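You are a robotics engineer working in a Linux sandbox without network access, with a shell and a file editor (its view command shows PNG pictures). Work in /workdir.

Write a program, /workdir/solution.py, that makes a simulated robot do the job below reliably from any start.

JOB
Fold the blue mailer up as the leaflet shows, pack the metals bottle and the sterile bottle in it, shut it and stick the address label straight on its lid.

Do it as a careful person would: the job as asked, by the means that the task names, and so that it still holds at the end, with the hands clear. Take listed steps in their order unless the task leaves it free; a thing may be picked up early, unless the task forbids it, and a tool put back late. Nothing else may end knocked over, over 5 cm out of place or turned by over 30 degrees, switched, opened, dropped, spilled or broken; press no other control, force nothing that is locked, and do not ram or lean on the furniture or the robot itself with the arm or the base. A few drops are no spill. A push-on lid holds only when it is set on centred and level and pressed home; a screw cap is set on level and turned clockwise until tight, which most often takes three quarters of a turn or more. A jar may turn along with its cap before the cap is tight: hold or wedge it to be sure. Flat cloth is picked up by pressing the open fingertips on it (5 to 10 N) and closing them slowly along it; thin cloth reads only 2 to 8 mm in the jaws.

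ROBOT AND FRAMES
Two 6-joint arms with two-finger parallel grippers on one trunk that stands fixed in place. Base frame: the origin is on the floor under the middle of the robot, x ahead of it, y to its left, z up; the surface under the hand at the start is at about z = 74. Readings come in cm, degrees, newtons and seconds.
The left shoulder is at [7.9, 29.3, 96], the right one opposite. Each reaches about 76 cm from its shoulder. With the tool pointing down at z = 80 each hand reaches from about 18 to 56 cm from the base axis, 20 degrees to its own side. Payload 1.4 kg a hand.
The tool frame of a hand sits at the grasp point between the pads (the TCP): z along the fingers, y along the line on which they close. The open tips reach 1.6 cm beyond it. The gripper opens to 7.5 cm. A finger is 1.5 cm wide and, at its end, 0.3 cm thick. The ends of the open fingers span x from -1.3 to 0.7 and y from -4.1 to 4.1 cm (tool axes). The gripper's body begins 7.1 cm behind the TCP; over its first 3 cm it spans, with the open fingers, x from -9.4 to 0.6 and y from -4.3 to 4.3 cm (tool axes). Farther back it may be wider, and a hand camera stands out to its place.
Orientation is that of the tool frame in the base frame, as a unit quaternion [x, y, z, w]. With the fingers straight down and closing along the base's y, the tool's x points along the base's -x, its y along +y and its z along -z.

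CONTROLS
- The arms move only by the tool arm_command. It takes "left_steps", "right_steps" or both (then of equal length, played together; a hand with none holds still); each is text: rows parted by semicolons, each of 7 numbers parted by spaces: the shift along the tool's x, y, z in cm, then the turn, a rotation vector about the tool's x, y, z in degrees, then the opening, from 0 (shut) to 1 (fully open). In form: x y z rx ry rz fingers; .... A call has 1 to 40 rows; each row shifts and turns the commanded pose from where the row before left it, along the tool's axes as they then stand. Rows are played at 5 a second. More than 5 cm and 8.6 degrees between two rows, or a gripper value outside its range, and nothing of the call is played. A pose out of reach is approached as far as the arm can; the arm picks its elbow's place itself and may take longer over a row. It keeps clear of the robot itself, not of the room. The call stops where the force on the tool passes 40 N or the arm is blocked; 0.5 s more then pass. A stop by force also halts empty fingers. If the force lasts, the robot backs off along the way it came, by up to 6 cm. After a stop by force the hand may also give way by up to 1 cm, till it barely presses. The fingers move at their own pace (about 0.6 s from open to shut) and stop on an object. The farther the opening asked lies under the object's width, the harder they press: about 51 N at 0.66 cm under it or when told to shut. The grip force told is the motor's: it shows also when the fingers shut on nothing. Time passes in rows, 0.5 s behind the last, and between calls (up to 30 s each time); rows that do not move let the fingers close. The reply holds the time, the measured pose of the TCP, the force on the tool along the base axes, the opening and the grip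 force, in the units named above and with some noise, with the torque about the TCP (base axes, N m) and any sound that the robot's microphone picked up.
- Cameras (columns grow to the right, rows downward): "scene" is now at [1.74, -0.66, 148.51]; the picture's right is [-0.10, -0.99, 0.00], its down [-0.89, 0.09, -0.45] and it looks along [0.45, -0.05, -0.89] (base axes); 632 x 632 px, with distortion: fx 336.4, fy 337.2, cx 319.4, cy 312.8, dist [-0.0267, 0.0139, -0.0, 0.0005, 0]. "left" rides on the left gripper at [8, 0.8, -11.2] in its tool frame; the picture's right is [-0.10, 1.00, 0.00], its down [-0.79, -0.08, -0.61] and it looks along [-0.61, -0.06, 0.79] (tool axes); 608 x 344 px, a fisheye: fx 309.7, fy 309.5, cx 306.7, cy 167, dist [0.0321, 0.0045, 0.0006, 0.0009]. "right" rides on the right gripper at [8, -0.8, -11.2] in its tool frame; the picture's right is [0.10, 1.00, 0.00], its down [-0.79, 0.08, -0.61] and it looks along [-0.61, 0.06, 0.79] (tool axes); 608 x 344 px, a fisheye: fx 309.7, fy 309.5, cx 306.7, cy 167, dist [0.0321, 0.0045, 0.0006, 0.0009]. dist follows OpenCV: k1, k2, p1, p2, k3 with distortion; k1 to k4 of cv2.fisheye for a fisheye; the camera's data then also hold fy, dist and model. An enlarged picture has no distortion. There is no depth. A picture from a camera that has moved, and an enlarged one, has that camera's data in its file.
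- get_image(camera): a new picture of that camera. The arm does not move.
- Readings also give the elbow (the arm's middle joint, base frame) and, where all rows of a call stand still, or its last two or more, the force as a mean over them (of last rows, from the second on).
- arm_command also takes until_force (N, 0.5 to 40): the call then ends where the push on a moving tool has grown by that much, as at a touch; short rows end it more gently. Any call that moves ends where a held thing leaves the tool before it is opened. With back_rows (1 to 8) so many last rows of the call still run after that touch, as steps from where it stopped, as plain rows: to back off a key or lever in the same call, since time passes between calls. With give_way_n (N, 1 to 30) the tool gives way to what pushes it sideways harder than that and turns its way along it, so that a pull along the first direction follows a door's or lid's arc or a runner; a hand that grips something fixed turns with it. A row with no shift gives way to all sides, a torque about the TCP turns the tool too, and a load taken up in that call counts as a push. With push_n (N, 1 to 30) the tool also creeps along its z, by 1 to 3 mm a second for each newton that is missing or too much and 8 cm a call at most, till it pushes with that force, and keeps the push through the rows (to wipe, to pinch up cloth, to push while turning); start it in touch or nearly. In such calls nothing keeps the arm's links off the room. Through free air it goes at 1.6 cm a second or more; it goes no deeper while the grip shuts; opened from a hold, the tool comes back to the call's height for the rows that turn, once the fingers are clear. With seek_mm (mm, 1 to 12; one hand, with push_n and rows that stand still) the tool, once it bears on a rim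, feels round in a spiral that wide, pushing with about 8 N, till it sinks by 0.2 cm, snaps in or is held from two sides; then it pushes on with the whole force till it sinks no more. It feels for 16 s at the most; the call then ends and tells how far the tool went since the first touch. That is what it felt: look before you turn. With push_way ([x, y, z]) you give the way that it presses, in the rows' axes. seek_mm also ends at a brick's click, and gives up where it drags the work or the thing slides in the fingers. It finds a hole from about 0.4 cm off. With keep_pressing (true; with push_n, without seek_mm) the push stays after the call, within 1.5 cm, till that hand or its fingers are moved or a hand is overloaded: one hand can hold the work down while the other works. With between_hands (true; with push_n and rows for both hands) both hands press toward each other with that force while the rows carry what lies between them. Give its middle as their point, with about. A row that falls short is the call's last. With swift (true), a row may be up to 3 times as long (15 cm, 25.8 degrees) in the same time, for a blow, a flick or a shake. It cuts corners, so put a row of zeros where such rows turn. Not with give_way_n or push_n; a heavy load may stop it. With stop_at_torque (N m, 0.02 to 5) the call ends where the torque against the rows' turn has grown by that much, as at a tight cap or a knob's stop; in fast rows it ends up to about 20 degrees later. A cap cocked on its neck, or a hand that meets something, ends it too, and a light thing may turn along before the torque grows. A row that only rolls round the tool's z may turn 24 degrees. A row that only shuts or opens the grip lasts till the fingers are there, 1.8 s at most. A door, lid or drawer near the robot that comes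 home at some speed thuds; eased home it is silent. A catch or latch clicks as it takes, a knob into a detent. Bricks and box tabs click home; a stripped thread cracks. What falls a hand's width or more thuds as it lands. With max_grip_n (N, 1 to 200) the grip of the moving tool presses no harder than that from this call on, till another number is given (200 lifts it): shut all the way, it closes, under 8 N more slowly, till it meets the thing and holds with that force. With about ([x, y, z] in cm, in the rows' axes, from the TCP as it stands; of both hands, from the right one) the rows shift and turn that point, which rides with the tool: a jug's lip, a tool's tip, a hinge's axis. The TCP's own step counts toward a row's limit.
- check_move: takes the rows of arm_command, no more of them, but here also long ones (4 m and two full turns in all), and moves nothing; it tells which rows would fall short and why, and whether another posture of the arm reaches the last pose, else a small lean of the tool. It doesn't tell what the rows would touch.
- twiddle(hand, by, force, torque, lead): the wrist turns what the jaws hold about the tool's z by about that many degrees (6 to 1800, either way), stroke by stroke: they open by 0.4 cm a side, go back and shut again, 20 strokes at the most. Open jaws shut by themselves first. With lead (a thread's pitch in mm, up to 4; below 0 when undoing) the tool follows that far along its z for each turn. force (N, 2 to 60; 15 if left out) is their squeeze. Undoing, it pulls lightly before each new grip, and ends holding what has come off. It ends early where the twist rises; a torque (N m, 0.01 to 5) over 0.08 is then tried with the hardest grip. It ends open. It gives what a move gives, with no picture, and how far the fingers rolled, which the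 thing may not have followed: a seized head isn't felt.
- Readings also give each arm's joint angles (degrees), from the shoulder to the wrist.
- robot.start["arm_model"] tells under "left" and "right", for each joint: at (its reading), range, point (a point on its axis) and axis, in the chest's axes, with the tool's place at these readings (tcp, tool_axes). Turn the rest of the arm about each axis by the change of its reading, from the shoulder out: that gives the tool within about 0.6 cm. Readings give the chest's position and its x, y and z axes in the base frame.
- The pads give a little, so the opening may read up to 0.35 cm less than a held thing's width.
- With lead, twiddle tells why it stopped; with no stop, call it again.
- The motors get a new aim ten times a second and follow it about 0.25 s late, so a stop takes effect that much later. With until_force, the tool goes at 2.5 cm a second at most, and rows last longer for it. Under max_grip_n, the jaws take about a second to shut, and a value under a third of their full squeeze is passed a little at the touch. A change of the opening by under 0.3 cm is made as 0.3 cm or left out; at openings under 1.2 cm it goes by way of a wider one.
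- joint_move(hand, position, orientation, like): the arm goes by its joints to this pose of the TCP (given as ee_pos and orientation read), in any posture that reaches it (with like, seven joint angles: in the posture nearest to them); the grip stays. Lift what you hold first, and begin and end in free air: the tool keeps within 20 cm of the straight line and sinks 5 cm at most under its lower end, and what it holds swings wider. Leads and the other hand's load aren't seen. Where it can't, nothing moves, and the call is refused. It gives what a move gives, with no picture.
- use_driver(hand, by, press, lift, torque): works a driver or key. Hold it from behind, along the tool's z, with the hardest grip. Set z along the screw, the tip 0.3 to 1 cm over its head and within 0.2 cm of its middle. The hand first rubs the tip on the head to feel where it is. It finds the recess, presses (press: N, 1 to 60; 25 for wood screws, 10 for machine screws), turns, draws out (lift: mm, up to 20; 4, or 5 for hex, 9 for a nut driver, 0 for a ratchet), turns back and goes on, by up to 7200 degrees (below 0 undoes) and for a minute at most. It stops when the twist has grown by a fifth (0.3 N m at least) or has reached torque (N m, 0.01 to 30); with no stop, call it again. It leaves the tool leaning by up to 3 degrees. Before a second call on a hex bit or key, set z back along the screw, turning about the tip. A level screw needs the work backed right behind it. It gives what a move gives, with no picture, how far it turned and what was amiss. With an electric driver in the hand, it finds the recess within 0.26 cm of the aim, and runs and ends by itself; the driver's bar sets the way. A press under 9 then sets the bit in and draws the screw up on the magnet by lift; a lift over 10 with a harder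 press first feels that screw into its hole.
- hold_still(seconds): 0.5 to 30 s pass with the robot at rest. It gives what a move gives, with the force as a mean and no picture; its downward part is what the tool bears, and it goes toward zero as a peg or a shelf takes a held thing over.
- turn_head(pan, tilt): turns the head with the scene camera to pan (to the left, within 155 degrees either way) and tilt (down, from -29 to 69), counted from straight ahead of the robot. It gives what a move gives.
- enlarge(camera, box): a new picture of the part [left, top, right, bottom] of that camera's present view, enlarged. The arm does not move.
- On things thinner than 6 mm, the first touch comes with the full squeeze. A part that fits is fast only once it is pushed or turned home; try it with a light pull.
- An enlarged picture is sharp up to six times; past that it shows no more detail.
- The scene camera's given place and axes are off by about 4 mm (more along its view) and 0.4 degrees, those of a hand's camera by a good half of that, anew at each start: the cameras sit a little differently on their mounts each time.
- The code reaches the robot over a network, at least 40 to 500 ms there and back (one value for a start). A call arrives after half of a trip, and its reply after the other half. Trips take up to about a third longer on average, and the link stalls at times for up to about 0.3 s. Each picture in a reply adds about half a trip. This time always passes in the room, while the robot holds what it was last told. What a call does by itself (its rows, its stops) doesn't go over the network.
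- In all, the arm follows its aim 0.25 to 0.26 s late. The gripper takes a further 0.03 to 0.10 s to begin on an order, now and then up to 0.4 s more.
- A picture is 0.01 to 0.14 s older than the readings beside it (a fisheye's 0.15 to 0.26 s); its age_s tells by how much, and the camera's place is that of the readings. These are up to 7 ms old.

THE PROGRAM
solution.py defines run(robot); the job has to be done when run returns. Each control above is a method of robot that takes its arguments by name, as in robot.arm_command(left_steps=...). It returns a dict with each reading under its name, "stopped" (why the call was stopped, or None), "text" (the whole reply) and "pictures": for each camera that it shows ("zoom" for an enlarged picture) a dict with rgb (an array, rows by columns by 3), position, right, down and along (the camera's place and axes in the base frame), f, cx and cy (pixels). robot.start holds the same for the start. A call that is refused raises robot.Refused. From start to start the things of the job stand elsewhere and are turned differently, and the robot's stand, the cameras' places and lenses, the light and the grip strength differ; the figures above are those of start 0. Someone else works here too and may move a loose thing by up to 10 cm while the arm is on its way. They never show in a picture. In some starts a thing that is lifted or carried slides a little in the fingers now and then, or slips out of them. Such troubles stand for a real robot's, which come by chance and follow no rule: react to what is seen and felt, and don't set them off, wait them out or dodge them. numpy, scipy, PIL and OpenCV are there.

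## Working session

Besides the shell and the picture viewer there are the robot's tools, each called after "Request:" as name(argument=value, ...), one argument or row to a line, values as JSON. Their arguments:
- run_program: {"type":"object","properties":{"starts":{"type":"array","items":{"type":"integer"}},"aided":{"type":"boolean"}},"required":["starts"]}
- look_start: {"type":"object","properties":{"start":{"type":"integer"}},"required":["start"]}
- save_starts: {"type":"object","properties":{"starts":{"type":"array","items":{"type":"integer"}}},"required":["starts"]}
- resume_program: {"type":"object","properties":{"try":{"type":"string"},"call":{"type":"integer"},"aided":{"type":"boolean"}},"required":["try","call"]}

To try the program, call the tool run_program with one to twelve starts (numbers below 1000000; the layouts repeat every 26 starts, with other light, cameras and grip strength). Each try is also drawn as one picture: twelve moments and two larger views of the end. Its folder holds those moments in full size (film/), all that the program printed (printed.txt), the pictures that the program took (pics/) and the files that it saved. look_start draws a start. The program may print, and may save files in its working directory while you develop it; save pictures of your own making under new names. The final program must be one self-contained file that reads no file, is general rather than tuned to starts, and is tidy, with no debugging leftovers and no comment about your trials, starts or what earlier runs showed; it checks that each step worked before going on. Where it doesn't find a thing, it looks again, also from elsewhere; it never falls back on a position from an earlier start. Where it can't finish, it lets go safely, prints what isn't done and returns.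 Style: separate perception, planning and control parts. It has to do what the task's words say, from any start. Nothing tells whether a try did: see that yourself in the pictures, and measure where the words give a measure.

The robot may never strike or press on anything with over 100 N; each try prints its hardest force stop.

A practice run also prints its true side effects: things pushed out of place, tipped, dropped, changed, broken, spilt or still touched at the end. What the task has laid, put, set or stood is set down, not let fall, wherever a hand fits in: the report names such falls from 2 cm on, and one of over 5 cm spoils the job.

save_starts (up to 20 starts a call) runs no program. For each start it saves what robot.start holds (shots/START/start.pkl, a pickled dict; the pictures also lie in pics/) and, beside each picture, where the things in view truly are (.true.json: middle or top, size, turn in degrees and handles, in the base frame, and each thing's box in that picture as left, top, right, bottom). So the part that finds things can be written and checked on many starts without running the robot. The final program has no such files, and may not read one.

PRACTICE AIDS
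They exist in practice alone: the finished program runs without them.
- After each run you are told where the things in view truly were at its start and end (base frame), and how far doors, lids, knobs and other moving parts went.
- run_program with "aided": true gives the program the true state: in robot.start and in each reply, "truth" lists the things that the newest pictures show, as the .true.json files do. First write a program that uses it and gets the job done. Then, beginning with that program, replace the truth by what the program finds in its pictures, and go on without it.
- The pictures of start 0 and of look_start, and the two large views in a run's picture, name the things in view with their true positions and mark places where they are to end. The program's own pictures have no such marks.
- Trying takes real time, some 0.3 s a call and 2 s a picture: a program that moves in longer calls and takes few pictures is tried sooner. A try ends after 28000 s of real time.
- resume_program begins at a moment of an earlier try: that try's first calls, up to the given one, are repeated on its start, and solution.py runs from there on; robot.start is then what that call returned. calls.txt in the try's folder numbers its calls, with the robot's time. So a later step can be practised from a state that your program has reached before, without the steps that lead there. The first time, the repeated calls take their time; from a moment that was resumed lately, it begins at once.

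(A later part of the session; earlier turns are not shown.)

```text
truly, at the end (base frame, cm): blue mailer middle [42.8, 10.0, 74.1], turned -94.0 degrees; metals bottle middle [42.4, 6.1, 75.9], turned -93.0 degrees; blue mailer inside top [43.2, 10.0, 74.2], turned -94.0 degrees; sterile bottle middle [42.9, 12.3, 75.9], turned -93.0 degrees; address label middle [42.7, 8.0, 79.0], turned -95.0 degrees; blue mailer right wall top middle [42.1, 0.6, 79.1], turned to 87.9 degrees (shut 90.0, open 0.0); blue mailer right front ear middle [39.1, 0.9, 76.5], turned to 89.5 degrees (shut 90.0, open 0.0); blue mailer left wall top middle [43.4, 19.3, 79.1], turned to 83.9 degrees (shut 90.0, open 0.0); blue mailer left front ear middle [40.4, 19.5, 76.5], turned to 89.5 degrees (shut 90.0, open 0.0); blue mailer right outer wall middle [42.1, 0.4, 76.6], turned to 89.5 degrees (shut 90.0, open 0.0); blue mailer right inner wall middle [42.1, 0.9, 76.7], turned to 91.3 degrees (shut 90.0, open 0.0); blue mailer right lid wing middle [42.0, 1.3, 77.1], turned to 92.4 degrees (shut 90.0, open 0.0); blue mailer left outer wall middle [43.4, 19.6, 76.6], turned to 89.5 degrees (shut 90.0, open 0.0); blue mailer left inner wall middle [43.4, 19.1, 76.7], turned to 95.3 degrees (shut 90.0, open 0.0); blue mailer left lid wing middle [43.2, 18.4, 77.1], turned to 101.7 degrees (shut 90.0, open 0.0); blue mailer front wall middle [37.4, 10.4, 76.6], turned to 89.3 degrees (shut 90.0, open 0.0)
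truly, parts that move: blue mailer left front ear turns from 90 (shut) to 0 (open) degrees: -0 at the start, -66.3 to 148.3 on the way, 89.5 at the end; blue mailer right wall top turns from 90 (shut) to 0 (open) degrees: 0 at the start, -1.3 to 103.8 on the way, 87.9 at the end; blue mailer right outer wall turns from 90 (shut) to 0 (open) degrees: 0 at the start, -0.1 to 90.5 on the way, 89.5 at the end; blue mailer right inner wall turns from 90 (shut) to 0 (open) degrees: 0 at the start, 0 to 108.2 on the way, 91.3 at the end; blue mailer left outer wall turns from 90 (shut) to 0 (open) degrees: 0 at the start, -4.6 to 90.6 on the way, 89.5 at the end; blue mailer left wall top turns from 90 (shut) to 0 (open) degrees: 0 at the start, -0.2 to 87.2 on the way, 83.9 at the end; blue mailer right back ear turns from 90 (shut) to 0 (open) degrees: 0 at the start, -31.1 to 145.2 on the way, 89.5 at the end; blue mailer left inner wall turns from 90 (shut) to 0 (open) degrees: 0 at the start, 0 to 126.5 on the way, 95.3 at the end
THROUGH #722

start 226: the program ran to its end; ended at 1658 s after 718 calls; force stops 1, the hardest at 40 N; side effects: none; picture: runs/141_start226/film.png
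truly, at the start (base frame, cm): blue mailer middle [45.5, 16.4, 74.1], turned 164.0 degrees; metals bottle middle [37.2, 39.9, 75.7], turned -112.0 degrees; blue mailer inside top [45.4, 16.0, 74.2], turned 164.0 degrees; sterile bottle middle [47.7, 41.7, 75.7], turned -139.0 degrees; address label middle [57.0, -27.8, 81.5], turned -70.0 degrees; blue mailer right inner wall middle [28.7, 21.1, 74.1], turned to 0.0 degrees (shut 90.0, open 0.0); blue mailer right wall top middle [31.3, 20.3, 74.1], turned to 0.0 degrees (shut 90.0, open 0.0); blue mailer right front ear middle [36.4, 26.8, 74.1], turned to -0.0 degrees (shut 90.0, open 0.0); blue mailer right lid wing middle [31.1, 4.1, 74.1], turned to 0.0 degrees (shut 90.0, open 0.0); blue mailer right outer wall middle [33.9, 19.6, 74.1], turned to 0.0 degrees (shut 90.0, open 0.0); blue mailer tuck flap middle [39.4, -5.7, 74.1], turned to -0.0 degrees (shut 90.0, open 0.0); blue mailer right back ear middle [32.3, 12.1, 74.1], turned to 0.0 degrees (shut 90.0, open 0.0); blue mailer lid middle [41.4, 1.4, 74.1], turned to -0.0 degrees (shut 90.0, open 0.0); blue mailer front wall middle [47.6, 23.8, 74.1], turned to 0.0 degrees (shut 90.0, open 0.0); blue mailer back wall middle [43.4, 8.8, 74.1], turned to -0.0 degrees (shut 90.0, open 0.0); blue mailer left lid wing middle [51.5, -1.6, 74.1], turned to 0.0 degrees (shut 90.0, open 0.0)
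truly, at the end (base frame, cm): blue mailer middle [42.5, 9.7, 74.1], turned -91.0 degrees; metals bottle middle [43.2, 6.6, 75.9], turned -90.0 degrees; blue mailer inside top [42.9, 9.7, 74.2], turned -91.0 degrees; sterile bottle middle [43.1, 12.3, 75.9], turned -92.0 degrees; address label middle [43.2, 7.8, 79.0], turned -91.0 degrees; blue mailer right wall top middle [42.3, 0.4, 79.1], turned to 87.6 degrees (shut 90.0, open 0.0); blue mailer left wall top middle [42.7, 19.1, 79.1], turned to 85.7 degrees (shut 90.0, open 0.0); blue mailer right front ear middle [39.3, 0.4, 76.5], turned to 89.5 degrees (shut 90.0, open 0.0); blue mailer left front ear middle [39.6, 19.1, 76.5], turned to 89.5 degrees (shut 90.0, open 0.0); blue mailer right outer wall middle [42.3, 0.1, 76.6], turned to 89.5 degrees (shut 90.0, open 0.0); blue mailer left outer wall middle [42.7, 19.3, 76.6], turned to 89.5 degrees (shut 90.0, open 0.0); blue mailer right inner wall middle [42.3, 0.6, 76.7], turned to 91.6 degrees (shut 90.0, open 0.0); blue mailer right lid wing middle [42.2, 1.1, 77.1], turned to 95.0 degrees (shut 90.0, open 0.0); blue mailer left inner wall middle [42.6, 18.8, 76.7], turned to 93.4 degrees (shut 90.0, open 0.0); blue mailer left lid wing middle [42.5, 18.1, 77.1], turned to 101.9 degrees (shut 90.0, open 0.0); blue mailer right back ear middle [45.3, 0.3, 76.4], turned to 89.5 degrees (shut 90.0, open 0.0)
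truly, parts that move: blue mailer right inner wall turns from 90 (shut) to 0 (open) degrees: 0 at the start, 0 to 93.9 on the way, 91.6 at the end; blue mailer right wall top turns from 90 (shut) to 0 (open) degrees: 0 at the start, 0 to 102.7 on the way, 87.6 at the end; blue mailer right front ear turns from 90 (shut) to 0 (open) degrees: -0 at the start, -72.4 to 157.1 on the way, 89.5 at the end; blue mailer right lid wing turns from 90 (shut) to 0 (open) degrees: 0 at the start, 0 to 172 on the way, 95 at the end; blue mailer right outer wall turns from 90 (shut) to 0 (open) degrees: 0 at the start, -0.4 to 91.1 on the way, 89.5 at the end; blue mailer tuck flap turns from 90 (shut) to 0 (open) degrees: -0 at the start, -0 to 116.6 on the way, 88.6 at the end; blue mailer right back ear turns from 90 (shut) to 0 (open) degrees: 0 at the start, -39.9 to 148.2 on the way, 89.5 at the end; blue mailer lid turns from 90 (shut) to 0 (open) degrees: -0 at the start, -13.8 to 91.5 on the way, 90.9 at the end
THROUGH #718

start 227: the program ran to its end; ended at 1310 s after 638 calls; force stops 0; side effects: none; picture: runs/141_start227/film.png
truly, at the start (base frame, cm): blue mailer middle [36.7, 1.2, 74.1], turned -90.0 degrees; metals bottle middle [43.4, 26.0, 75.7], turned -17.0 degrees; blue mailer inside top [37.1, 1.2, 74.2], turned -90.0 degrees; sterile bottle middle [49.5, 14.9, 75.8], turned -167.0 degrees; address label middle [53.0, -33.1, 81.5], turned -94.0 degrees; blue mailer left inner wall middle [36.7, 18.7, 74.1], turned to 0.0 degrees (shut 90.0, open 0.0); blue mailer right front ear middle [29.0, -10.4, 74.1], turned to -0.0 degrees (shut 90.0, open 0.0); blue mailer left wall top middle [36.7, 16.0, 74.1], turned to 0.0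 degrees (shut 90.0, open 0.0); blue mailer right outer wall middle [36.6, -10.9, 74.1], turned to -0.0 degrees (shut 90.0, open 0.0); blue mailer right wall top middle [36.6, -13.6, 74.1], turned to 0.0 degrees (shut 90.0, open 0.0); blue mailer left outer wall middle [36.7, 13.3, 74.1], turned to 0.0 degrees (shut 90.0, open 0.0); blue mailer right inner wall middle [36.6, -16.3, 74.1], turned to 0.0 degrees (shut 90.0, open 0.0); blue mailer left front ear middle [29.0, 12.8, 74.1], turned to -0.0 degrees (shut 90.0, open 0.0); blue mailer left back ear middle [44.3, 12.8, 74.1], turned to 0.0 degrees (shut 90.0, open 0.0); blue mailer front wall middle [28.9, 1.2, 74.1], turned to 0.0 degrees (shut 90.0, open 0.0); blue mailer right back ear middle [44.3, -10.4, 74.1], turned to 0.0 degrees (shut 90.0, open 0.0)
truly, at the end (base frame, cm): blue mailer middle [43.1, 3.4, 74.1], turned -88.0 degrees; metals bottle middle [43.5, 6.0, 75.9], turned -87.0 degrees; blue mailer inside top [43.5, 3.5, 74.2], turned -88.0 degrees; sterile bottle middle [43.9, 0.3, 75.9], turned -89.0 degrees; address label middle [43.6, 1.2, 79.0], turned -89.0 degrees; blue mailer left wall top middle [42.8, 12.8, 79.1], turned to 84.6 degrees (shut 90.0, open 0.0); blue mailer right wall top middle [43.4, -5.9, 79.1], turned to 94.9 degrees (shut 90.0, open 0.0); blue mailer left front ear middle [39.7, 12.7, 76.5], turned to 89.5 degrees (shut 90.0, open 0.0); blue mailer right front ear middle [40.4, -6.0, 76.5], turned to 89.5 degrees (shut 90.0, open 0.0); blue mailer left outer wall middle [42.8, 13.0, 76.6], turned to 89.5 degrees (shut 90.0, open 0.0); blue mailer right outer wall middle [43.4, -6.1, 76.6], turned to 89.5 degrees (shut 90.0, open 0.0); blue mailer left inner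 wall middle [42.8, 12.5, 76.7], turned to 94.5 degrees (shut 90.0, open 0.0); blue mailer right lid wing middle [43.3, -5.3, 77.1], turned to 91.2 degrees (shut 90.0, open 0.0); blue mailer left lid wing middle [42.7, 11.8, 77.1], turned to 103.2 degrees (shut 90.0, open 0.0); blue mailer right inner wall middle [43.4, -5.6, 76.6], turned to 84.3 degrees (shut 90.0, open 0.0); blue mailer right back ear middle [46.4, -5.8, 76.4], turned to 89.5 degrees (shut 90.0, open 0.0)
truly, parts that move: blue mailer left inner wall turns from 90 (shut) to 0 (open) degrees: 0 at the start, 0 to 125.9 on the way, 94.5 at the end; blue mailer right front ear turns from 90 (shut) to 0 (open) degrees: -0 at the start, -65.9 to 155.4 on the way, 89.5 at the end; blue mailer left wall top turns from 90 (shut) to 0 (open) degrees: 0 at the start, 0 to 89.3 on the way, 84.6 at the end; blue mailer right outer wall turns from 90 (shut) to 0 (open) degrees: -0 at the start, -0.1 to 90.5 on the way, 89.5 at the end; blue mailer right wall top turns from 90 (shut) to 0 (open) degrees: 0 at the start, -1.2 to 103.9 on the way, 94.9 at the end; blue mailer left outer wall turns from 90 (shut) to 0 (open) degrees: 0 at the start, -4.5 to 90.6 on the way, 89.5 at the end; blue mailer right inner wall turns from 90 (shut) to 0 (open) degrees: 0 at the start, 0 to 111.7 on the way, 84.3 at the end; blue mailer left front ear turns from 90 (shut) to 0 (open) degrees: -0 at the start, -65.9 to 152.2 on the way, 89.5 at the end
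THROUGH #638

start 228: the program ran to its end; ended at 1366 s after 628 calls; force stops 0; side effects: none; picture: runs/141_start228/film.png
truly, at the start (base frame, cm): blue mailer middle [37.1, 5.7, 74.1], turned -92.0 degrees; metals bottle middle [34.9, 36.2, 75.7], turned 122.0 degrees; blue mailer inside top [37.5, 5.6, 74.2], turned -92.0 degrees; sterile bottle middle [55.1, 32.0, 75.7], turned -4.0 degrees; address label middle [40.3, -43.4, 81.5], turned -75.0 degrees; blue mailer right front ear middle [29.1, -5.7, 74.1], turned to -0.0 degrees (shut 90.0, open 0.0); blue mailer right wall top middle [36.6, -9.2, 74.1], turned to 0.0 degrees (shut 90.0, open 0.0); blue mailer right inner wall middle [36.5, -11.8, 74.1], turned to 0.0 degrees (shut 90.0, open 0.0); blue mailer right outer wall middle [36.7, -6.4, 74.1], turned to 0.0 degrees (shut 90.0, open 0.0); blue mailer right back ear middle [44.3, -6.2, 74.1], turned to 0.0 degrees (shut 90.0, open 0.0); blue mailer left inner wall middle [37.8, 23.2, 74.1], turned to 0.0 degrees (shut 90.0, open 0.0); blue mailer left front ear middle [29.9, 17.6, 74.1], turned to -0.0 degrees (shut 90.0, open 0.0); blue mailer left wall top middle [37.7, 20.5, 74.1], turned to 0.0 degrees (shut 90.0, open 0.0); blue mailer left outer wall middle [37.6, 17.8, 74.1], turned to 0.0 degrees (shut 90.0, open 0.0); blue mailer front wall middle [29.4, 5.9, 74.1], turned to 0.0 degrees (shut 90.0, open 0.0); blue mailer left back ear middle [45.2, 17.0, 74.1], turned to 0.0 degrees (shut 90.0, open 0.0)
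truly, at the end (base frame, cm): blue mailer middle [42.0, 10.6, 74.1], turned -85.0 degrees; metals bottle middle [43.4, 7.6, 75.9], turned 95.0 degrees; blue mailer inside top [42.4, 10.6, 74.2], turned -85.0 degrees; sterile bottle middle [42.1, 13.4, 75.9], turned -85.0 degrees; address label middle [41.9, 8.4, 79.0], turned -85.0 degrees; blue mailer left wall top middle [41.2, 19.9, 79.1], turned to 88.8 degrees (shut 90.0, open 0.0); blue mailer right wall top middle [42.8, 1.3, 79.1], turned to 86.1 degrees (shut 90.0, open 0.0); blue mailer right front ear middle [39.7, 1.0, 76.5], turned to 89.5 degrees (shut 90.0, open 0.0); blue mailer left front ear middle [38.1, 19.7, 76.5], turned to 89.5 degrees (shut 90.0, open 0.0); blue mailer left outer wall middle [41.1, 20.2, 76.6], turned to 89.5 degrees (shut 90.0, open 0.0); blue mailer right outer wall middle [42.8, 1.0, 76.6], turned to 89.5 degrees (shut 90.0, open 0.0); blue mailer left lid wing middle [41.1, 19.3, 77.1], turned to 91.3 degrees (shut 90.0, open 0.0); blue mailer left inner wall middle [41.2, 19.7, 76.7], turned to 90.4 degrees (shut 90.0, open 0.0); blue mailer right inner wall middle [42.8, 1.5, 76.7], turned to 93.0 degrees (shut 90.0, open 0.0); blue mailer right lid wing middle [42.6, 2.1, 77.1], turned to 98.5 degrees (shut 90.0, open 0.0); blue mailer front wall middle [36.7, 10.1, 76.6], turned to 89.1 degrees (shut 90.0, open 0.0)
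truly, parts that move: blue mailer right front ear turns from 90 (shut) to 0 (open) degrees: -0 at the start, -72.5 to 155.4 on the way, 89.5 at the end; blue mailer right wall top turns from 90 (shut) to 0 (open) degrees: 0 at the start, -0.2 to 89.8 on the way, 86.1 at the end; blue mailer right inner wall turns from 90 (shut) to 0 (open) degrees: 0 at the start, -0.2 to 125.7 on the way, 93 at the end; blue mailer right outer wall turns from 90 (shut) to 0 (open) degrees: 0 at the start, 0 to 91.7 on the way, 89.5 at the end; blue mailer right back ear turns from 90 (shut) to 0 (open) degrees: 0 at the start, -31.5 to 145.5 on the way, 89.5 at the end; blue mailer left inner wall turns from 90 (shut) to 0 (open) degrees: 0 at the start, 0 to 107.5 on the way, 90.4 at the end; blue mailer left front ear turns from 90 (shut) to 0 (open) degrees: -0 at the start, -72.5 to 154.7 on the way, 89.5 at the end; blue mailer left wall top turns from 90 (shut) to 0 (open) degrees: 0 at the start, -1.2 to 102.3 on the way, 88.8 at the end
THROUGH #628

start 229: the program ran to its end; ended at 1299 s after 631 calls; force stops 0; side effects: none; picture: runs/141_start229/film.png
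truly, at the start (base frame, cm): blue mailer middle [44.4, -6.4, 74.1], turned -120.0 degrees; metals bottle middle [52.7, 25.0, 75.7], turned 52.0 degrees; blue mailer inside top [44.8, -6.6, 74.2], turned -120.0 degrees; sterile bottle middle [58.2, 11.1, 75.8], turned -153.0 degrees; address label middle [59.7, -35.7, 81.5], turned -54.0 degrees; blue mailer right outer wall middle [38.4, -16.9, 74.1], turned to -0.0 degrees (shut 90.0, open 0.0); blue mailer right wall top middle [37.1, -19.3, 74.1], turned to 0.0 degrees (shut 90.0, open 0.0); blue mailer right inner wall middle [35.7, -21.6, 74.1], turned to 0.0 degrees (shut 90.0, open 0.0); blue mailer right front ear middle [32.0, -12.7, 74.1], turned to -0.0 degrees (shut 90.0, open 0.0); blue mailer right back ear middle [45.3, -20.3, 74.1], turned to 0.0 degrees (shut 90.0, open 0.0); blue mailer left front ear middle [43.6, 7.5, 74.1], turned to -0.0 degrees (shut 90.0, open 0.0); blue mailer front wall middle [37.7, -2.6, 74.1], turned to -0.0 degrees (shut 90.0, open 0.0); blue mailer back wall middle [51.2, -10.3, 74.1], turned to -0.0 degrees (shut 90.0, open 0.0); blue mailer right lid wing middle [52.8, -23.4, 74.1], turned to 0.0 degrees (shut 90.0, open 0.0); blue mailer left outer wall middle [50.5, 4.1, 74.1], turned to -0.0 degrees (shut 90.0, open 0.0); blue mailer left wall top middle [51.8, 6.5, 74.1], turned to -0.0 degrees (shut 90.0, open 0.0)
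truly, at the end (base frame, cm): blue mailer middle [42.8, 2.7, 74.1], turned -86.0 degrees; address label middle [43.2, 0.4, 79.0], turned -86.0 degrees; blue mailer left wall top middle [42.2, 12.1, 79.1], turned to 85.9 degrees (shut 90.0, open 0.0); blue mailer right wall top middle [43.4, -6.7, 79.1], turned to 95.3 degrees (shut 90.0, open 0.0); blue mailer left front ear middle [39.1, 11.8, 76.5], turned to 89.5 degrees (shut 90.0, open 0.0); blue mailer right front ear middle [40.4, -6.8, 76.5], turned to 89.5 degrees (shut 90.0, open 0.0); blue mailer left outer wall middle [42.1, 12.3, 76.6], turned to 89.5 degrees (shut 90.0, open 0.0); blue mailer left inner wall middle [42.2, 11.8, 76.7], turned to 93.2 degrees (shut 90.0, open 0.0); blue mailer left lid wing middle [42.1, 11.1, 77.1], turned to 99.1 degrees (shut 90.0, open 0.0); blue mailer right outer wall middle [43.4, -6.9, 76.6], turned to 89.5 degrees (shut 90.0, open 0.0); blue mailer right lid wing middle [43.2, -6.0, 77.1], turned to 92.0 degrees (shut 90.0, open 0.0); blue mailer right inner wall middle [43.4, -6.4, 76.6], turned to 83.9 degrees (shut 90.0, open 0.0); blue mailer front wall middle [37.5, 2.3, 76.6], turned to 89.2 degrees (shut 90.0, open 0.0); blue mailer tuck flap middle [37.7, 2.3, 76.5], turned to 88.5 degrees (shut 90.0, open 0.0); blue mailer lid middle [42.8, 2.7, 78.9], turned to 91.0 degrees (shut 90.0, open 0.0); blue mailer back wall middle [48.0, 3.0, 76.6], turned to 91.3 degrees (shut 90.0, open 0.0)
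truly, parts that move: blue mailer right outer wall turns from 90 (shut) to 0 (open) degrees: -0 at the start, -4.7 to 90.5 on the way, 89.5 at the end; blue mailer right wall top turns from 90 (shut) to 0 (open) degrees: 0 at the start, -1.1 to 101.5 on the way, 95.3 at the end; blue mailer right inner wall turns from 90 (shut) to 0 (open) degrees: 0 at the start, 0 to 97 on the way, 83.9 at the end; blue mailer right front ear turns from 90 (shut) to 0 (open) degrees: -0 at the start, -4.7 to 151.4 on the way, 89.5 at the end; blue mailer right back ear turns from 90 (shut) to 0 (open) degrees: 0 at the start, -33.4 to 143.5 on the way, 89.5 at the end; blue mailer left front ear turns from 90 (shut) to 0 (open) degrees: -0 at the start, -4.7 to 147.6 on the way, 89.5 at the end; blue mailer front wall turns from 90 (shut) to 0 (open) degrees: -0 at the start, -0 to 140.1 on the way, 89.2 at the end; blue mailer back wall turns from 90 (shut) to 0 (open) degrees: -0 at the start, -0.1 to 155.2 on the way, 91.3 at the end
THROUGH #631

start 230: the program ran to its end; ended at 1514 s after 693 calls; force stops 1, the hardest at 40 N; side effects: none; picture: runs/141_start230/film.png
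truly, at the start (base frame, cm): blue mailer middle [42.8, 7.7, 74.1], turned -20.0 degrees; metals bottle middle [45.0, 44.8, 75.7], turned -160.0 degrees; blue mailer inside top [43.0, 8.1, 74.2], turned -20.0 degrees; sterile bottle middle [55.1, 44.4, 75.7], turned 169.0 degrees; address label middle [48.0, -22.9, 81.5], turned -72.0 degrees; label feeder middle [52.0, -21.5, 77.7], turned -72.0 degrees; blue mailer left lid wing middle [38.4, 26.1, 74.1], turned to 0.0 degrees (shut 90.0, open 0.0)
truly, at the end (base frame, cm): blue mailer middle [41.8, -1.1, 74.1], turned -95.0 degrees; metals bottle middle [42.7, 1.7, 75.9], turned -94.0 degrees; address label middle [41.8, -3.4, 79.0], turned -95.0 degrees; blue mailer right wall top middle [41.0, -10.4, 79.1], turned to 85.7 degrees (shut 90.0, open 0.0); blue mailer left wall top middle [42.5, 8.3, 79.1], turned to 89.8 degrees (shut 90.0, open 0.0); blue mailer left front ear middle [39.5, 8.5, 76.5], turned to 89.5 degrees (shut 90.0, open 0.0); blue mailer right front ear middle [38.0, -10.2, 76.5], turned to 89.5 degrees (shut 90.0, open 0.0); blue mailer right outer wall middle [41.0, -10.7, 76.6], turned to 89.5 degrees (shut 90.0, open 0.0); blue mailer right inner wall middle [41.1, -10.1, 76.7], turned to 93.4 degrees (shut 90.0, open 0.0); blue mailer left outer wall middle [42.5, 8.5, 76.6], turned to 89.5 degrees (shut 90.0, open 0.0); blue mailer right lid wing middle [41.0, -9.6, 77.1], turned to 97.5 degrees (shut 90.0, open 0.0); label feeder middle [52.0, -21.5, 77.7], turned -72.0 degrees; blue mailer left lid wing middle [42.3, 7.6, 77.1], turned to 92.0 degrees (shut 90.0, open 0.0); blue mailer left inner wall middle [42.5, 8.0, 76.7], turned to 89.3 degrees (shut 90.0, open 0.0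); blue mailer front wall middle [36.5, -0.7, 76.6], turned to 89.2 degrees (shut 90.0, open 0.0); blue mailer tuck flap middle [36.7, -0.7, 76.5], turned to 88.5 degrees (shut 90.0, open 0.0)
truly, parts that move: blue mailer left lid wing turns from 90 (shut) to 0 (open) degrees: 0 at the start, 0 to 172 on the way, 92 at the end; blue mailer left back ear turns from 90 (shut) to 0 (open) degrees: 0 at the start, -43.1 to 143.3 on the way, 89.5 at the end; blue mailer left inner wall turns from 90 (shut) to 0 (open) degrees: 0 at the start, 0 to 95.8 on the way, 89.3 at the end; blue mailer left wall top turns from 90 (shut) to 0 (open) degrees: 0 at the start, -1.4 to 103.8 on the way, 89.8 at the end; blue mailer tuck flap turns from 90 (shut) to 0 (open) degrees: -0 at the start, -1 to 130 on the way, 88.5 at the end; blue mailer left outer wall turns from 90 (shut) to 0 (open) degrees: -0 at the start, -4.8 to 90.5 on the way, 89.5 at the end; blue mailer lid turns from 90 (shut) to 0 (open) degrees: -0 at the start, -5.3 to 91 on the way, 91 at the end; blue mailer back wall turns from 90 (shut) to 0 (open) degrees: -0 at the start, -0.5 to 157.6 on the way, 91.3 at the end
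THROUGH #693

start 231: the program ran to its end; ended at 1482 s after 641 calls; force stops 1, the hardest at 40 N; side effects: none; picture: runs/141_start231/film.png
truly, at the start (base frame, cm): blue mailer middle [42.5, 2.5, 74.1], turned 126.0 degrees; metals bottle middle [55.7, 30.7, 75.7], turned -27.0 degrees; blue mailer inside top [42.2, 2.3, 74.2], turned 126.0 degrees; sterile bottle middle [55.0, 40.6, 75.7], turned 83.0 degrees; address label middle [49.3, -34.5, 81.5], turned -73.0 degrees; blue mailer lid middle [30.0, -6.6, 74.1], turned to -0.0 degrees (shut 90.0, open 0.0); blue mailer right inner wall middle [32.2, 16.7, 74.1], turned to 0.0 degrees (shut 90.0, open 0.0); blue mailer right wall top middle [33.8, 14.5, 74.1], turned to 0.0 degrees (shut 90.0, open 0.0); blue mailer right outer wall middle [35.4, 12.3, 74.1], turned to 0.0 degrees (shut 90.0, open 0.0); blue mailer right front ear middle [41.8, 16.4, 74.1], turned to -0.0 degrees (shut 90.0, open 0.0); blue mailer back wall middle [36.2, -2.1, 74.1], turned to -0.0 degrees (shut 90.0, open 0.0); blue mailer left lid wing middle [36.1, -15.3, 74.1], turned to 0.0 degrees (shut 90.0, open 0.0); blue mailer tuck flap middle [24.0, -10.9, 74.1], turned to -0.0 degrees (shut 90.0, open 0.0); blue mailer left back ear middle [43.2, -11.4, 74.1], turned to 0.0 degrees (shut 90.0, open 0.0); blue mailer right back ear middle [29.5, 7.4, 74.1], turned to 0.0 degrees (shut 90.0, open 0.0); blue mailer right lid wing middle [23.6, 1.8, 74.1], turned to 0.0 degrees (shut 90.0, open 0.0)
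truly, at the end (base frame, cm): blue mailer middle [41.2, 9.8, 74.1], turned -91.0 degrees; metals bottle middle [41.5, 12.4, 75.9], turned -91.0 degrees; blue mailer inside top [41.6, 9.7, 74.2], turned -91.0 degrees; sterile bottle middle [42.2, 6.5, 75.9], turned 89.0 degrees; address label middle [41.3, 7.6, 79.0], turned -92.0 degrees; blue mailer right wall top middle [41.0, 0.4, 79.1], turned to 87.5 degrees (shut 90.0, open 0.0); blue mailer left wall top middle [41.4, 19.1, 79.1], turned to 92.4 degrees (shut 90.0, open 0.0); blue mailer right front ear middle [37.9, 0.5, 76.5], turned to 89.5 degrees (shut 90.0, open 0.0); blue mailer left front ear middle [38.4, 19.2, 76.5], turned to 89.5 degrees (shut 90.0, open 0.0); blue mailer right outer wall middle [41.0, 0.2, 76.6], turned to 89.5 degrees (shut 90.0, open 0.0); blue mailer right inner wall middle [41.0, 0.7, 76.7], turned to 91.7 degrees (shut 90.0, open 0.0); blue mailer right lid wing middle [40.9, 1.1, 77.1], turned to 93.9 degrees (shut 90.0, open 0.0); blue mailer left outer wall middle [41.4, 19.4, 76.6], turned to 89.5 degrees (shut 90.0, open 0.0); blue mailer left lid wing middle [41.3, 18.4, 77.1], turned to 92.7 degrees (shut 90.0, open 0.0); blue mailer left inner wall middle [41.4, 18.8, 76.6], turned to 86.8 degrees (shut 90.0, open 0.0); blue mailer right back ear middle [43.9, 0.3, 76.4], turned to 89.5 degrees (shut 90.0, open 0.0)
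truly, parts that move: blue mailer lid turns from 90 (shut) to 0 (open) degrees: -0 at the start, -2.9 to 91.5 on the way, 91 at the end; blue mailer right inner wall turns from 90 (shut) to 0 (open) degrees: 0 at the start, 0 to 117.2 on the way, 91.7 at the end; blue mailer right wall top turns from 90 (shut) to 0 (open) degrees: 0 at the start, 0 to 89.9 on the way, 87.5 at the end; blue mailer right outer wall turns from 90 (shut) to 0 (open) degrees: 0 at the start, 0 to 90.6 on the way, 89.5 at the end; blue mailer right front ear turns from 90 (shut) to 0 (open) degrees: -0 at the start, -75.3 to 158.6 on the way, 89.5 at the end; blue mailer back wall turns from 90 (shut) to 0 (open) degrees: -0 at the start, -0.3 to 157.2 on the way, 91.3 at the end; blue mailer left lid wing turns from 90 (shut) to 0 (open) degrees: 0 at the start, -0.7 to 172 on the way, 92.7 at the end; blue mailer tuck flap turns from 90 (shut) to 0 (open) degrees: -0 at the start, -1.3 to 129.2 on the way, 88.5 at the end
THROUGH #641
```

```bash
cd /workdir && grep -n "^ [a-z!]\|^==\|STOP" runs/141_start220/log.txt | head -80; cat runs/141_start220/printed.txt | tail -20
```

```text
1:== 0 finding the things
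10: look#9 (33.9 -8.8 -50)d[ 0.1 -0.2]+0 ov0.98 
11: label#10 exp [ 38.8 -36.  290. ] 7.5 seen [ 38.8 -36.1 289. ] true [38.4, -35.5, 81.5] -71.0 0  on box [ 23.6 -13.8   7.5] -21
12: find#10 label [ 39. -36. 289.] d [ 0.4 -0.6] 0
13: find#11 metals  [  47.   21. -153.] d [-0.  -0.3] -1
14: find#12 sterile [37. 41. 31.] d [-0.4  0.1] 2
16:== 1 laying the blank square
39: slide#12-21 8/8 -> [  34.    2. -102.]
44: look#24 (33.5 0.8 -95)d[ 0.1 -0.2]+0 ov0.98 
46:== 2 checking the arms against the blank
51: look#27 (33.5 0.8 -95)d[ 0.1 -0.2]+0 ov0.98 
68: calibrate#28-53 left 0.51 [-0.8 -0.2  1.5 -0.6 -1.6 -2.4] [ 0.1 -0.3 -0.1]
71: look#55 (33.1 0.9 -95)d[-0.3 -0.1]+0 ov0.98 
90: calibrate#55-83 right 0.46 [ 0.  -0.8  1.4  0.4  0.3  0.4] [ 0.3 -0.1 -0.4]
93: look#85 (33.1 0.9 -95)d[-0.3 -0.1]+0 ov0.98 
95:== 3 raising the front and back walls
112: prise#85-94 left 25
117: look#97 (33.1 0.9 -95)d[-0.3 -0.1]+0 ov0.98 front=0?
134: prise#97-106 left 37
137: look#108 (33.1 0.9 -95)d[-0.3 -0.1]+0 ov0.98 front=0?
154: prise#108-117 left 37
157: look#119 (33.0 0.9 -95)d[-0.3 -0.1]+0 ov0.98 front=0?
174: prise#119-128 left 37
177: look#130 (33.0 0.9 -95)d[-0.3 -0.1]+0 ov0.98 front=0?
194: prise#130-139 left 37
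197: look#141 (32.9 0.9 -95)d[-0.4 -0.1]+0 ov0.97 front=0?
214: prise#141-150 left 37
217: look#152 (32.8 0.9 -95)d[-0.3 -0.1]+0 ov0.98 front=0?
GAVE UP 3 raising the front and back walls #152 the front flap does not come up
```

```bash
cd /workdir && wc -l p/*.py && cat p/50_job.py
```

```text
   400 p/10_geometry.py
   494 p/20_perception.py
   810 p/30_planning.py
   258 p/40_control.py
    59 p/45_scene.py
   383 p/48_hands.py
   427 p/50_job.py
  2831 total


# ======================================================================================================
# The job
# ======================================================================================================

BOTTLES = tuple(CAP_CHANNEL)
HEAD_TILT = 62
TUCK_REST = 58


def both(parts, value):
    return {f'{hand} {part}': value for hand in HANDS for part in parts}


class Job:
    """The steps in their order. Each is checked with the cameras, and tried again if it didn't work."""

    def __init__(self, body):
        self.body, self.scene = body, Scene(body)
        self.hands, self.bench = Hands(body, self.scene), self.scene.bench
        self.chains = {hand: arm.chain for hand, arm in body.arms.items()}

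    @property
    def mailer(self):
        return self.scene.mailer

    @property
    def angles(self):
        return self.scene.mailer.angles

    def expect(self, angles):
        self.scene.mailer = self.mailer.folded(angles)

    def steps(self):
        return {'finding the things': self.survey,
                'laying the blank square': self.lay_out,
                'checking the arms against the blank': self.calibrate,
                'raising the front and back walls': self.raise_walls,
                'turning the ears in': self.fold_ears,
                'rolling the side walls': self.roll_sides,
                'folding the wings and the tuck flap': self.fold_lid_flaps,
                'packing the bottles': self.pack,
                'shutting the lid': self.shut,
                'sticking the label on': self.stick_label}

    def run(self):
        left = self.steps()
        try:
            for name, step in self.steps().items():
                step()
                del left[name]
        except Exception as trouble:
            print(f'Stopped because {trouble}. Not done: {", ".join(left)}.')
            self.hands.withdraw()
        with contextlib.suppress(Trouble):
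            self.hands.park()

    # ---- What the steps share ----

    def insist(self, fault, work, look, done, passable=None, tries=4):
        """Works and looks till the work is done; after the last try a passable result will do."""
        for _ in range(tries):
            if done():
                return
            try:
                work()
            except Trouble:
                self.hands.withdraw()
            look()
        if not (passable or done)():
            raise Trouble(fault)

    def look(self, ranges=None, guesses=({},)):
        self.hands.rest()
        if self.scene.look(ranges, guesses) < 0.85:
            self.hands.park()
            turn = 60 if self.angles['front'] > 65 else 180
            self.scene.mailer = self.scene.finder(self.body.overview()).search(self.mailer, 25, turn)
            if self.scene.look(ranges, guesses) < 0.7:
                raise Trouble('the mailer does not look as it should')
        if self.angles['base'] > 30:
            self.hands.set_level()
            self.hands.rest()
            self.scene.look(ranges, guesses)

    def find(self, *names):
        """Looks for things; for those that aren't seen at once, again with the head turned and the arms elsewhere."""
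        for out, pan in ((8, 0), (0, 14), (10, -14)):
            self.hands.park(out)
            view = self.body.turn_head(pan, HEAD_TILT)
            names = [name for name in names if not self.scene.find(view, name)]
            if not names:
                break
        if pan:
            self.body.turn_head(0, HEAD_TILT)
        if names:
            raise Trouble(f'the {names[0]} is not to be seen')

    def hand_for(self, thing):
        return 'left' if thing.origin[1] > self.mailer.origin[1] else 'right'

    def set_aside(self, name, card, suits):
        bottle, others = self.bench.bottles[name], self.bench.balls(name)
        hand = self.hand_for(bottle)
        plan = plan_carry(self.chains[hand], hand, bottle, spots_aside(hand, bottle, self.bench, others, card, suits),
                          ASIDE_LEANS, np.vstack([others, card_balls(self.mailer, 0.6)]))
        if not plan:
            raise Trouble(f'the {name} is out of reach')
        self.hands.carry(name, plan)

    def clear_away(self, path, needs):
        """Sets aside the bottles that are in the way of the mailer on a path, or of the hands' aims."""
        card = np.vstack([pose.cloud()[::3] for pose in path])

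        def clear(bottle):
            return not in_the_way(self.chains, bottle, card, needs)

        for name in [name for name, bottle in self.bench.bottles.items() if not is_inside(self.mailer, bottle)]:
            self.insist(f'the {name} is in the way', lambda: self.set_aside(name, card, clear), lambda: self.find(name),
                        lambda: clear(self.bench.bottles[name]), lambda: True, tries=2)

    def make_room(self, needs, hands=HANDS, from_edge=6.0, ample=9.0):
        """Moves the mailer and the bottles as a step needs it, and gives the hand that suits the step best.

        Needs gives the aims of the step for a mailer and a leading hand.
        """
        for _ in range(3):
            start = self.mailer
            square = start.moved(*start.origin[:2], FACING) if abs(wrap(start.yaw - FACING)) > 6 else start
            places = {hand: best_place(self.chains, square, self.bench, needs(square, hand), from_edge, ample) for hand in hands}
            hand = min(hands, key=lambda each: places[each][1])
            goal = places[hand][0]
            path = straight_path(start, goal.world(MIDDLE), wrap(goal.yaw - start.yaw))
            self.clear_away(path, needs(goal, hand))
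            if not goal.near(start, 1, 1):
                self.move_mailer(path)
            if goal.near(self.mailer, 2.5, 7):
                break
        return hand

    def move_mailer(self, path):
        try:
            if self.angles['lid'] > 20 and min(self.angles[f'{hand} outer'] for hand in HANDS) > 80:
                self.hands.shift(path)
            elif self.angles['front'] > 65:
                self.hands.tow(towing_hand(self.chains, path, self.bench.balls()), path)
            else:
                self.hands.slide(sliding_stroke(path), path, 11)
        except Trouble:
            self.hands.withdraw()
        self.look()

    # ---- Getting ready ----

    def survey(self):
        self.hands.park()
        self.scene.survey_bench(self.body.turn_head(0, HEAD_TILT))
        self.find('mailer', 'label', *BOTTLES)

    def lay_out(self):
        """Turns the blank's front wall to the robot, which takes a fingertip of each hand."""
        goal = best_place(self.chains, Mailer(40, 4, FACING), self.bench, {}, FRONT_ON_TABLE)[0]

        def work():
            slip = np.clip(0.4 * wrap(FACING - self.mailer.yaw), -12, 12)
            path = turning_path(self.mailer, goal.moved(*goal.origin[:2], FACING + slip), self.bench)
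            stroke = turning_stroke(self.chains, path, self.bench)
            self.clear_away(path, stroke)
            self.hands.slide(stroke, path, 9)

        self.insist('the blank does not turn', work, self.look, lambda: goal.near(self.mailer, 5, 7),
                    lambda: goal.near(self.mailer, 12, 20), tries=10)

    def calibrate(self):
        """Finds the head camera's error, and each arm's from its camera's pictures of the flat blank."""
        def look():
            self.hands.park()
            self.scene.look()

        look()
        self.scene.calibrate_head()
        for hand in HANDS:
            misfits = []
            self.insist(f'the {hand} camera does not find the blank', lambda: misfits.append(self.hands.calibrate(hand)), look,
                        lambda: any(misfit < 1.0 for misfit in misfits), lambda: bool(misfits), tries=3)

    # ---- Folding ----

    def prise(self, flap, creases, hands, tops, enough, least, from_edge=6.0):
        """Lifts a flat flap till its creases keep so much of a bend that a finger gets under it."""
        tops = itertools.chain(tops, itertools.repeat(tops[-1]))

        def work():
            top = next(tops)
            hand = self.make_room(lambda mailer, each: Prising(mailer, each, flap).needs(top), hands, from_edge)
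            self.hands.prise(Prising(self.mailer, hand, flap), top)

        def lifted(angle):
            return lambda: sum(self.angles[name] for name in creases) >= angle

        self.insist(f'the {creases[0]} flap does not come up', work, lambda: self.look(dict.fromkeys(creases, (0, 36))),
                    lifted(enough), lifted(least), tries=6)

    def fold_wall(self, fold, enough, least, ear_angle=None):
        """Pushes the front or the back wall round; past upright its ears meet the side flaps and bend outward."""
        name, ears = fold.panel, [f'{fold.panel} ear']

        def work():
            hand = self.make_room(fold.needs)
            other, excess = OTHER[hand], 0.0
            if name == 'front' and self.angles[name] < 30:
                on_base = self.mailer.aim((SIDE[hand] * 5.5, -2, 0), attitude(hand, *fold.keys[0][3:]), 0)
                excess = self.hands.touch_off(hand, on_base)
                self.hands.rest([hand])
            self.hands.pin({other: fold.pin(self.mailer, other)}, fold.force, OPEN_APPROACH)
            self.hands.push_round(fold, hand, excess)
            self.expect({name: max(rest_after(fold.keys[-1][0]), self.angles[name])})
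            self.expect(both(ears, ear_angle) if ear_angle else {})
            self.hands.rest([hand])
            self.hands.unpin([other], OPEN_APPROACH)

        ranges = {name: (0, 110)} | both(ears, (-60, 30))
        if name == 'back':
            ranges |= {'lid': (-18, 30)} | both(['wing'], (-18, 42))
        self.insist(f'the {name} wall does not stay up', work, lambda: self.look(ranges),
                    lambda: self.angles[name] >= enough, lambda: self.angles[name] >= least)

    def raise_walls(self):
        self.prise('front', ['front'], HANDS, (25, 37), 13, 9, FRONT_ON_TABLE)
        if self.angles['back'] + self.angles['base'] < 14:
            hand = self.make_room(lambda mailer, each: {each: Prising(mailer, each, 'back ear').needs(34)[each]
                                                        + Prising(mailer, each, 'back').needs(49)[each]})
            self.prise('back ear', [f'{hand} back ear'], [hand], (36, 42), 9, 6)
            self.prise('back', ['back', 'base'], [hand], (49,), 14, 10)
        self.fold_wall(BACK_UP, 38, 30)
        self.fold_wall(FRONT_OVER, 83, 76, -36)
        self.fold_wall(BACK_OVER, 83, 76, -25)

    def fold_ears(self):
        for hand in HANDS:
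            self.fold_ears_of(hand)

    def fold_ears_of(self, hand):
        other, ears = OTHER[hand], {fold.name(hand): fold for fold in (BACK_EAR, FRONT_EAR)}

        def below(angle):
            return [name for name in ears if self.angles[name] < angle]

        def needs(mailer, _):
            return {hand: [aim for name in below(72) for aim in ears[name].needs(mailer, hand)[hand]],
                    other: [base_pin(mailer, other)]}

        def work():
            self.make_room(needs, [hand])
            self.hands.pin({other: base_pin(self.mailer, other)}, 24)
            for name in below(72):
                self.hands.push_round(ears[name], hand)
                self.expect({name: 82})
            self.hands.unpin([other])

        ranges = dict.fromkeys(ears, (-30, 102)) | dict.fromkeys(('front', 'back'), (70, 100))
        self.insist(f'the {hand} ears do not stay in', work, lambda: self.look(ranges),
                    lambda: not below(72), lambda: not below(55))

    def roll_sides(self):
        """A wing that is bent forward only lets the side flap pass while the back wall still leans back."""
        for hand in sorted(HANDS, key=lambda hand: -self.angles[f'{hand} wing']):
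            self.roll_side(hand)

    def roll_side(self, hand):
        """A side wall is locked when both its tabs have clicked and it stays upright."""
        creases = [f'{hand} {part}' for part in ('inner', 'top', 'outer')]
        locked, sprung, flat = (dict(zip(creases, angles)) for angles in ((90, 90, 90), (70, 30, 50), (0, 0, 0)))
        locked |= dict.fromkeys(('front', 'back', f'{hand} front ear', f'{hand} back ear'), 90)

        def clicked():
            return self.body.clicks >= 2

        def upright():
            return self.angles[creases[2]] > 80

        def work():
            self.make_room(lambda mailer, _: SideWall(mailer, hand).needs(), [hand])
            wall = SideWall(self.mailer, hand)
            self.body.clicks *= upright()
            self.hands.raise_side(wall)
            self.hands.lock_side(wall, clicked)

        def look():
            self.look({creases[2]: (0, 96)}, [locked, sprung, flat])
            if upright() and clicked():
                self.expect(locked)
            elif self.angles[creases[2]] > 30:
                self.expect(dict(zip(creases, (60, 40))))

        self.insist(f'the {hand} wall does not lock', work, look, lambda: clicked() and upright(), upright, tries=5)
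        self.scene.locked |= set(locked)

    def fold_lid_flaps(self):
        """One hand holds the lid while the other folds; the jaws get the firmer hold over the flatter wing."""
        wings = {hand: f'{hand} wing' for hand in HANDS}

        def work():
            more_bent = [hand for hand in HANDS if self.angles[wings[hand]] > self.angles[wings[OTHER[hand]]] - 8]
            hand = self.make_room(lid_flap_needs, more_bent)
            other, hands = OTHER[hand], self.hands
            flat = self.angles[wings[other]] < 30
            if flat:
                hands.hold_lid(other)
            else:
                hands.take_front_wall(hand)
                hands.pinch_wing(other)
                hands.leave_front_wall(hand)
            if self.angles['tuck'] < 35:
                hands.push_round(TUCK, hand)
                self.expect({'tuck': TUCK_REST})
            hands.pinch_wing(hand)
            if flat:
                hands.let_go_of_lid(other)
                hands.pinch_wing(other)
            for each in (other, hand):
                hands.let_go_of_wing(each)
            self.expect(both(['wing'], 103))

        def folded(wing):
            return lambda: min(self.angles[name] for name in wings.values()) >= wing and self.angles['tuck'] >= 35

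        def look():
            self.look({'lid': (-18, 30)} | both(['wing'], (-30, 110)), [{'tuck': TUCK_REST}, {'tuck': 5}])
            self.hands.look_from_side()

        self.insist("the lid's flaps do not stay in", work, look, folded(85), folded(75))
        self.scene.locked |= set(wings.values())

    # ---- Packing, shutting and labelling ----

    def laying_grip(self):
        hand = self.hand_for(self.bench.feeder)
        return LabelGrip(hand, label_grip(self.chains[hand], hand, self.bench.feeder).heading, 22)

    def make_room_to_finish(self):
        """Puts the mailer where it can stay for the last three steps, and gives the hand that shuts it best."""
        laying, packing = self.laying_grip(), {self.hand_for(bottle) for bottle in self.bench.bottles.values()}

        def needs(mailer, hand):
            steps = Shutting(mailer, hand).needs(), laying_needs(mailer, laying)
            return {each: [aim for step in steps for aim in step[each]] + packing_needs(mailer, each) * (each in packing)
                    for each in HANDS}

        return self.make_room(needs, ample=17)

    def pack(self):
        def look():
            self.find(*BOTTLES)
            self.scene.look({'lid': (-18, 30)})

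        self.find(*BOTTLES)
        self.make_room_to_finish()
        for name in sorted(BOTTLES, key=lambda name: np.linalg.norm(self.bench.bottles[name].origin - self.mailer.origin)):
            self.insist(f'the {name} is not in the mailer', lambda: self.pack_bottle(name), look,
                        lambda: is_inside(self.mailer, self.bench.bottles[name]), tries=5)
        self.bench.bottles.clear()

    def pack_bottle(self, name):
        """Sets a bottle in the mailer; one that lies so that no grip serves for this is first laid down elsewhere."""
        hand, others = self.hand_for(self.bench.bottles[name]), self.bench.loose(name)
        slot = max((-SIDE[hand] * SLOT, SIDE[hand] * SLOT),
                   key=lambda u: min(6, distance([self.mailer.world((u, 0, 1.5))], others)))
        balls = np.vstack([self.bench.balls(name), card_balls(self.mailer, 0.6)])

        def packing(bottle):
            return plan_carry(self.chains[hand], hand, bottle, spots_inside(self.mailer, hand, slot), PACKING_LEANS, balls)

        plan = packing(self.bench.bottles[name])
        if plan:
            self.hands.carry(name, plan)
        else:
            self.set_aside(name, self.mailer.cloud(), packing)

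    def shut(self):
        shut = {'lid': 90, 'tuck': 90} | both(['wing'], 92)

        def look(*guesses):
            self.look({'lid': (-18, 90)}, [{}, *guesses])
            self.hands.look_from_side()

        def lid(angle):
            return lambda: self.angles['lid'] >= angle

        self.hands.look_from_side()
        self.insist('the lid does not bend', lambda: self.hands.bend_lid(self.make_room_to_finish()),
                    lambda: look({'lid': 32}), lid(24), lid(12), tries=3)
        self.insist('the lid does not stay shut', lambda: self.hands.shut(self.make_room_to_finish()),
                    lambda: look(shut, {'lid': 48}), lid(83))
        self.expect(shut)

    def stick_label(self):
        self.find('label')
        laying, taken = self.laying_grip(), []
        hand = laying.hand

        def take():
            self.make_room(lambda mailer, _: laying_needs(mailer, laying), [hand])
            self.hands.take_label(label_grip(self.chains[hand], hand, self.bench.feeder))
            self.hands.travel(hand, laying.laying(label_place(self.mailer))[0])
            if not self.scene.label_near(self.bench.feeder, FEEDER_TOP):
                taken.append(hand)

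        def look():
            if not taken:
                self.find('label')
                self.look()

        self.insist('the label does not come off its feeder', take, look, lambda: taken)
        if self.scene.has_moved():
            self.look()
        self.hands.lay_label(laying)
        self.hands.rub_label(OTHER[hand])
        self.look()
        label = self.scene.label_near(label_place(self.mailer), LID_TOP)
        if not label or abs(wrap(label.yaw - self.mailer.yaw)) > 8:
            raise Trouble('the label is not seen straight on the lid')


def run(robot):
    Job(Body(robot)).run()
```

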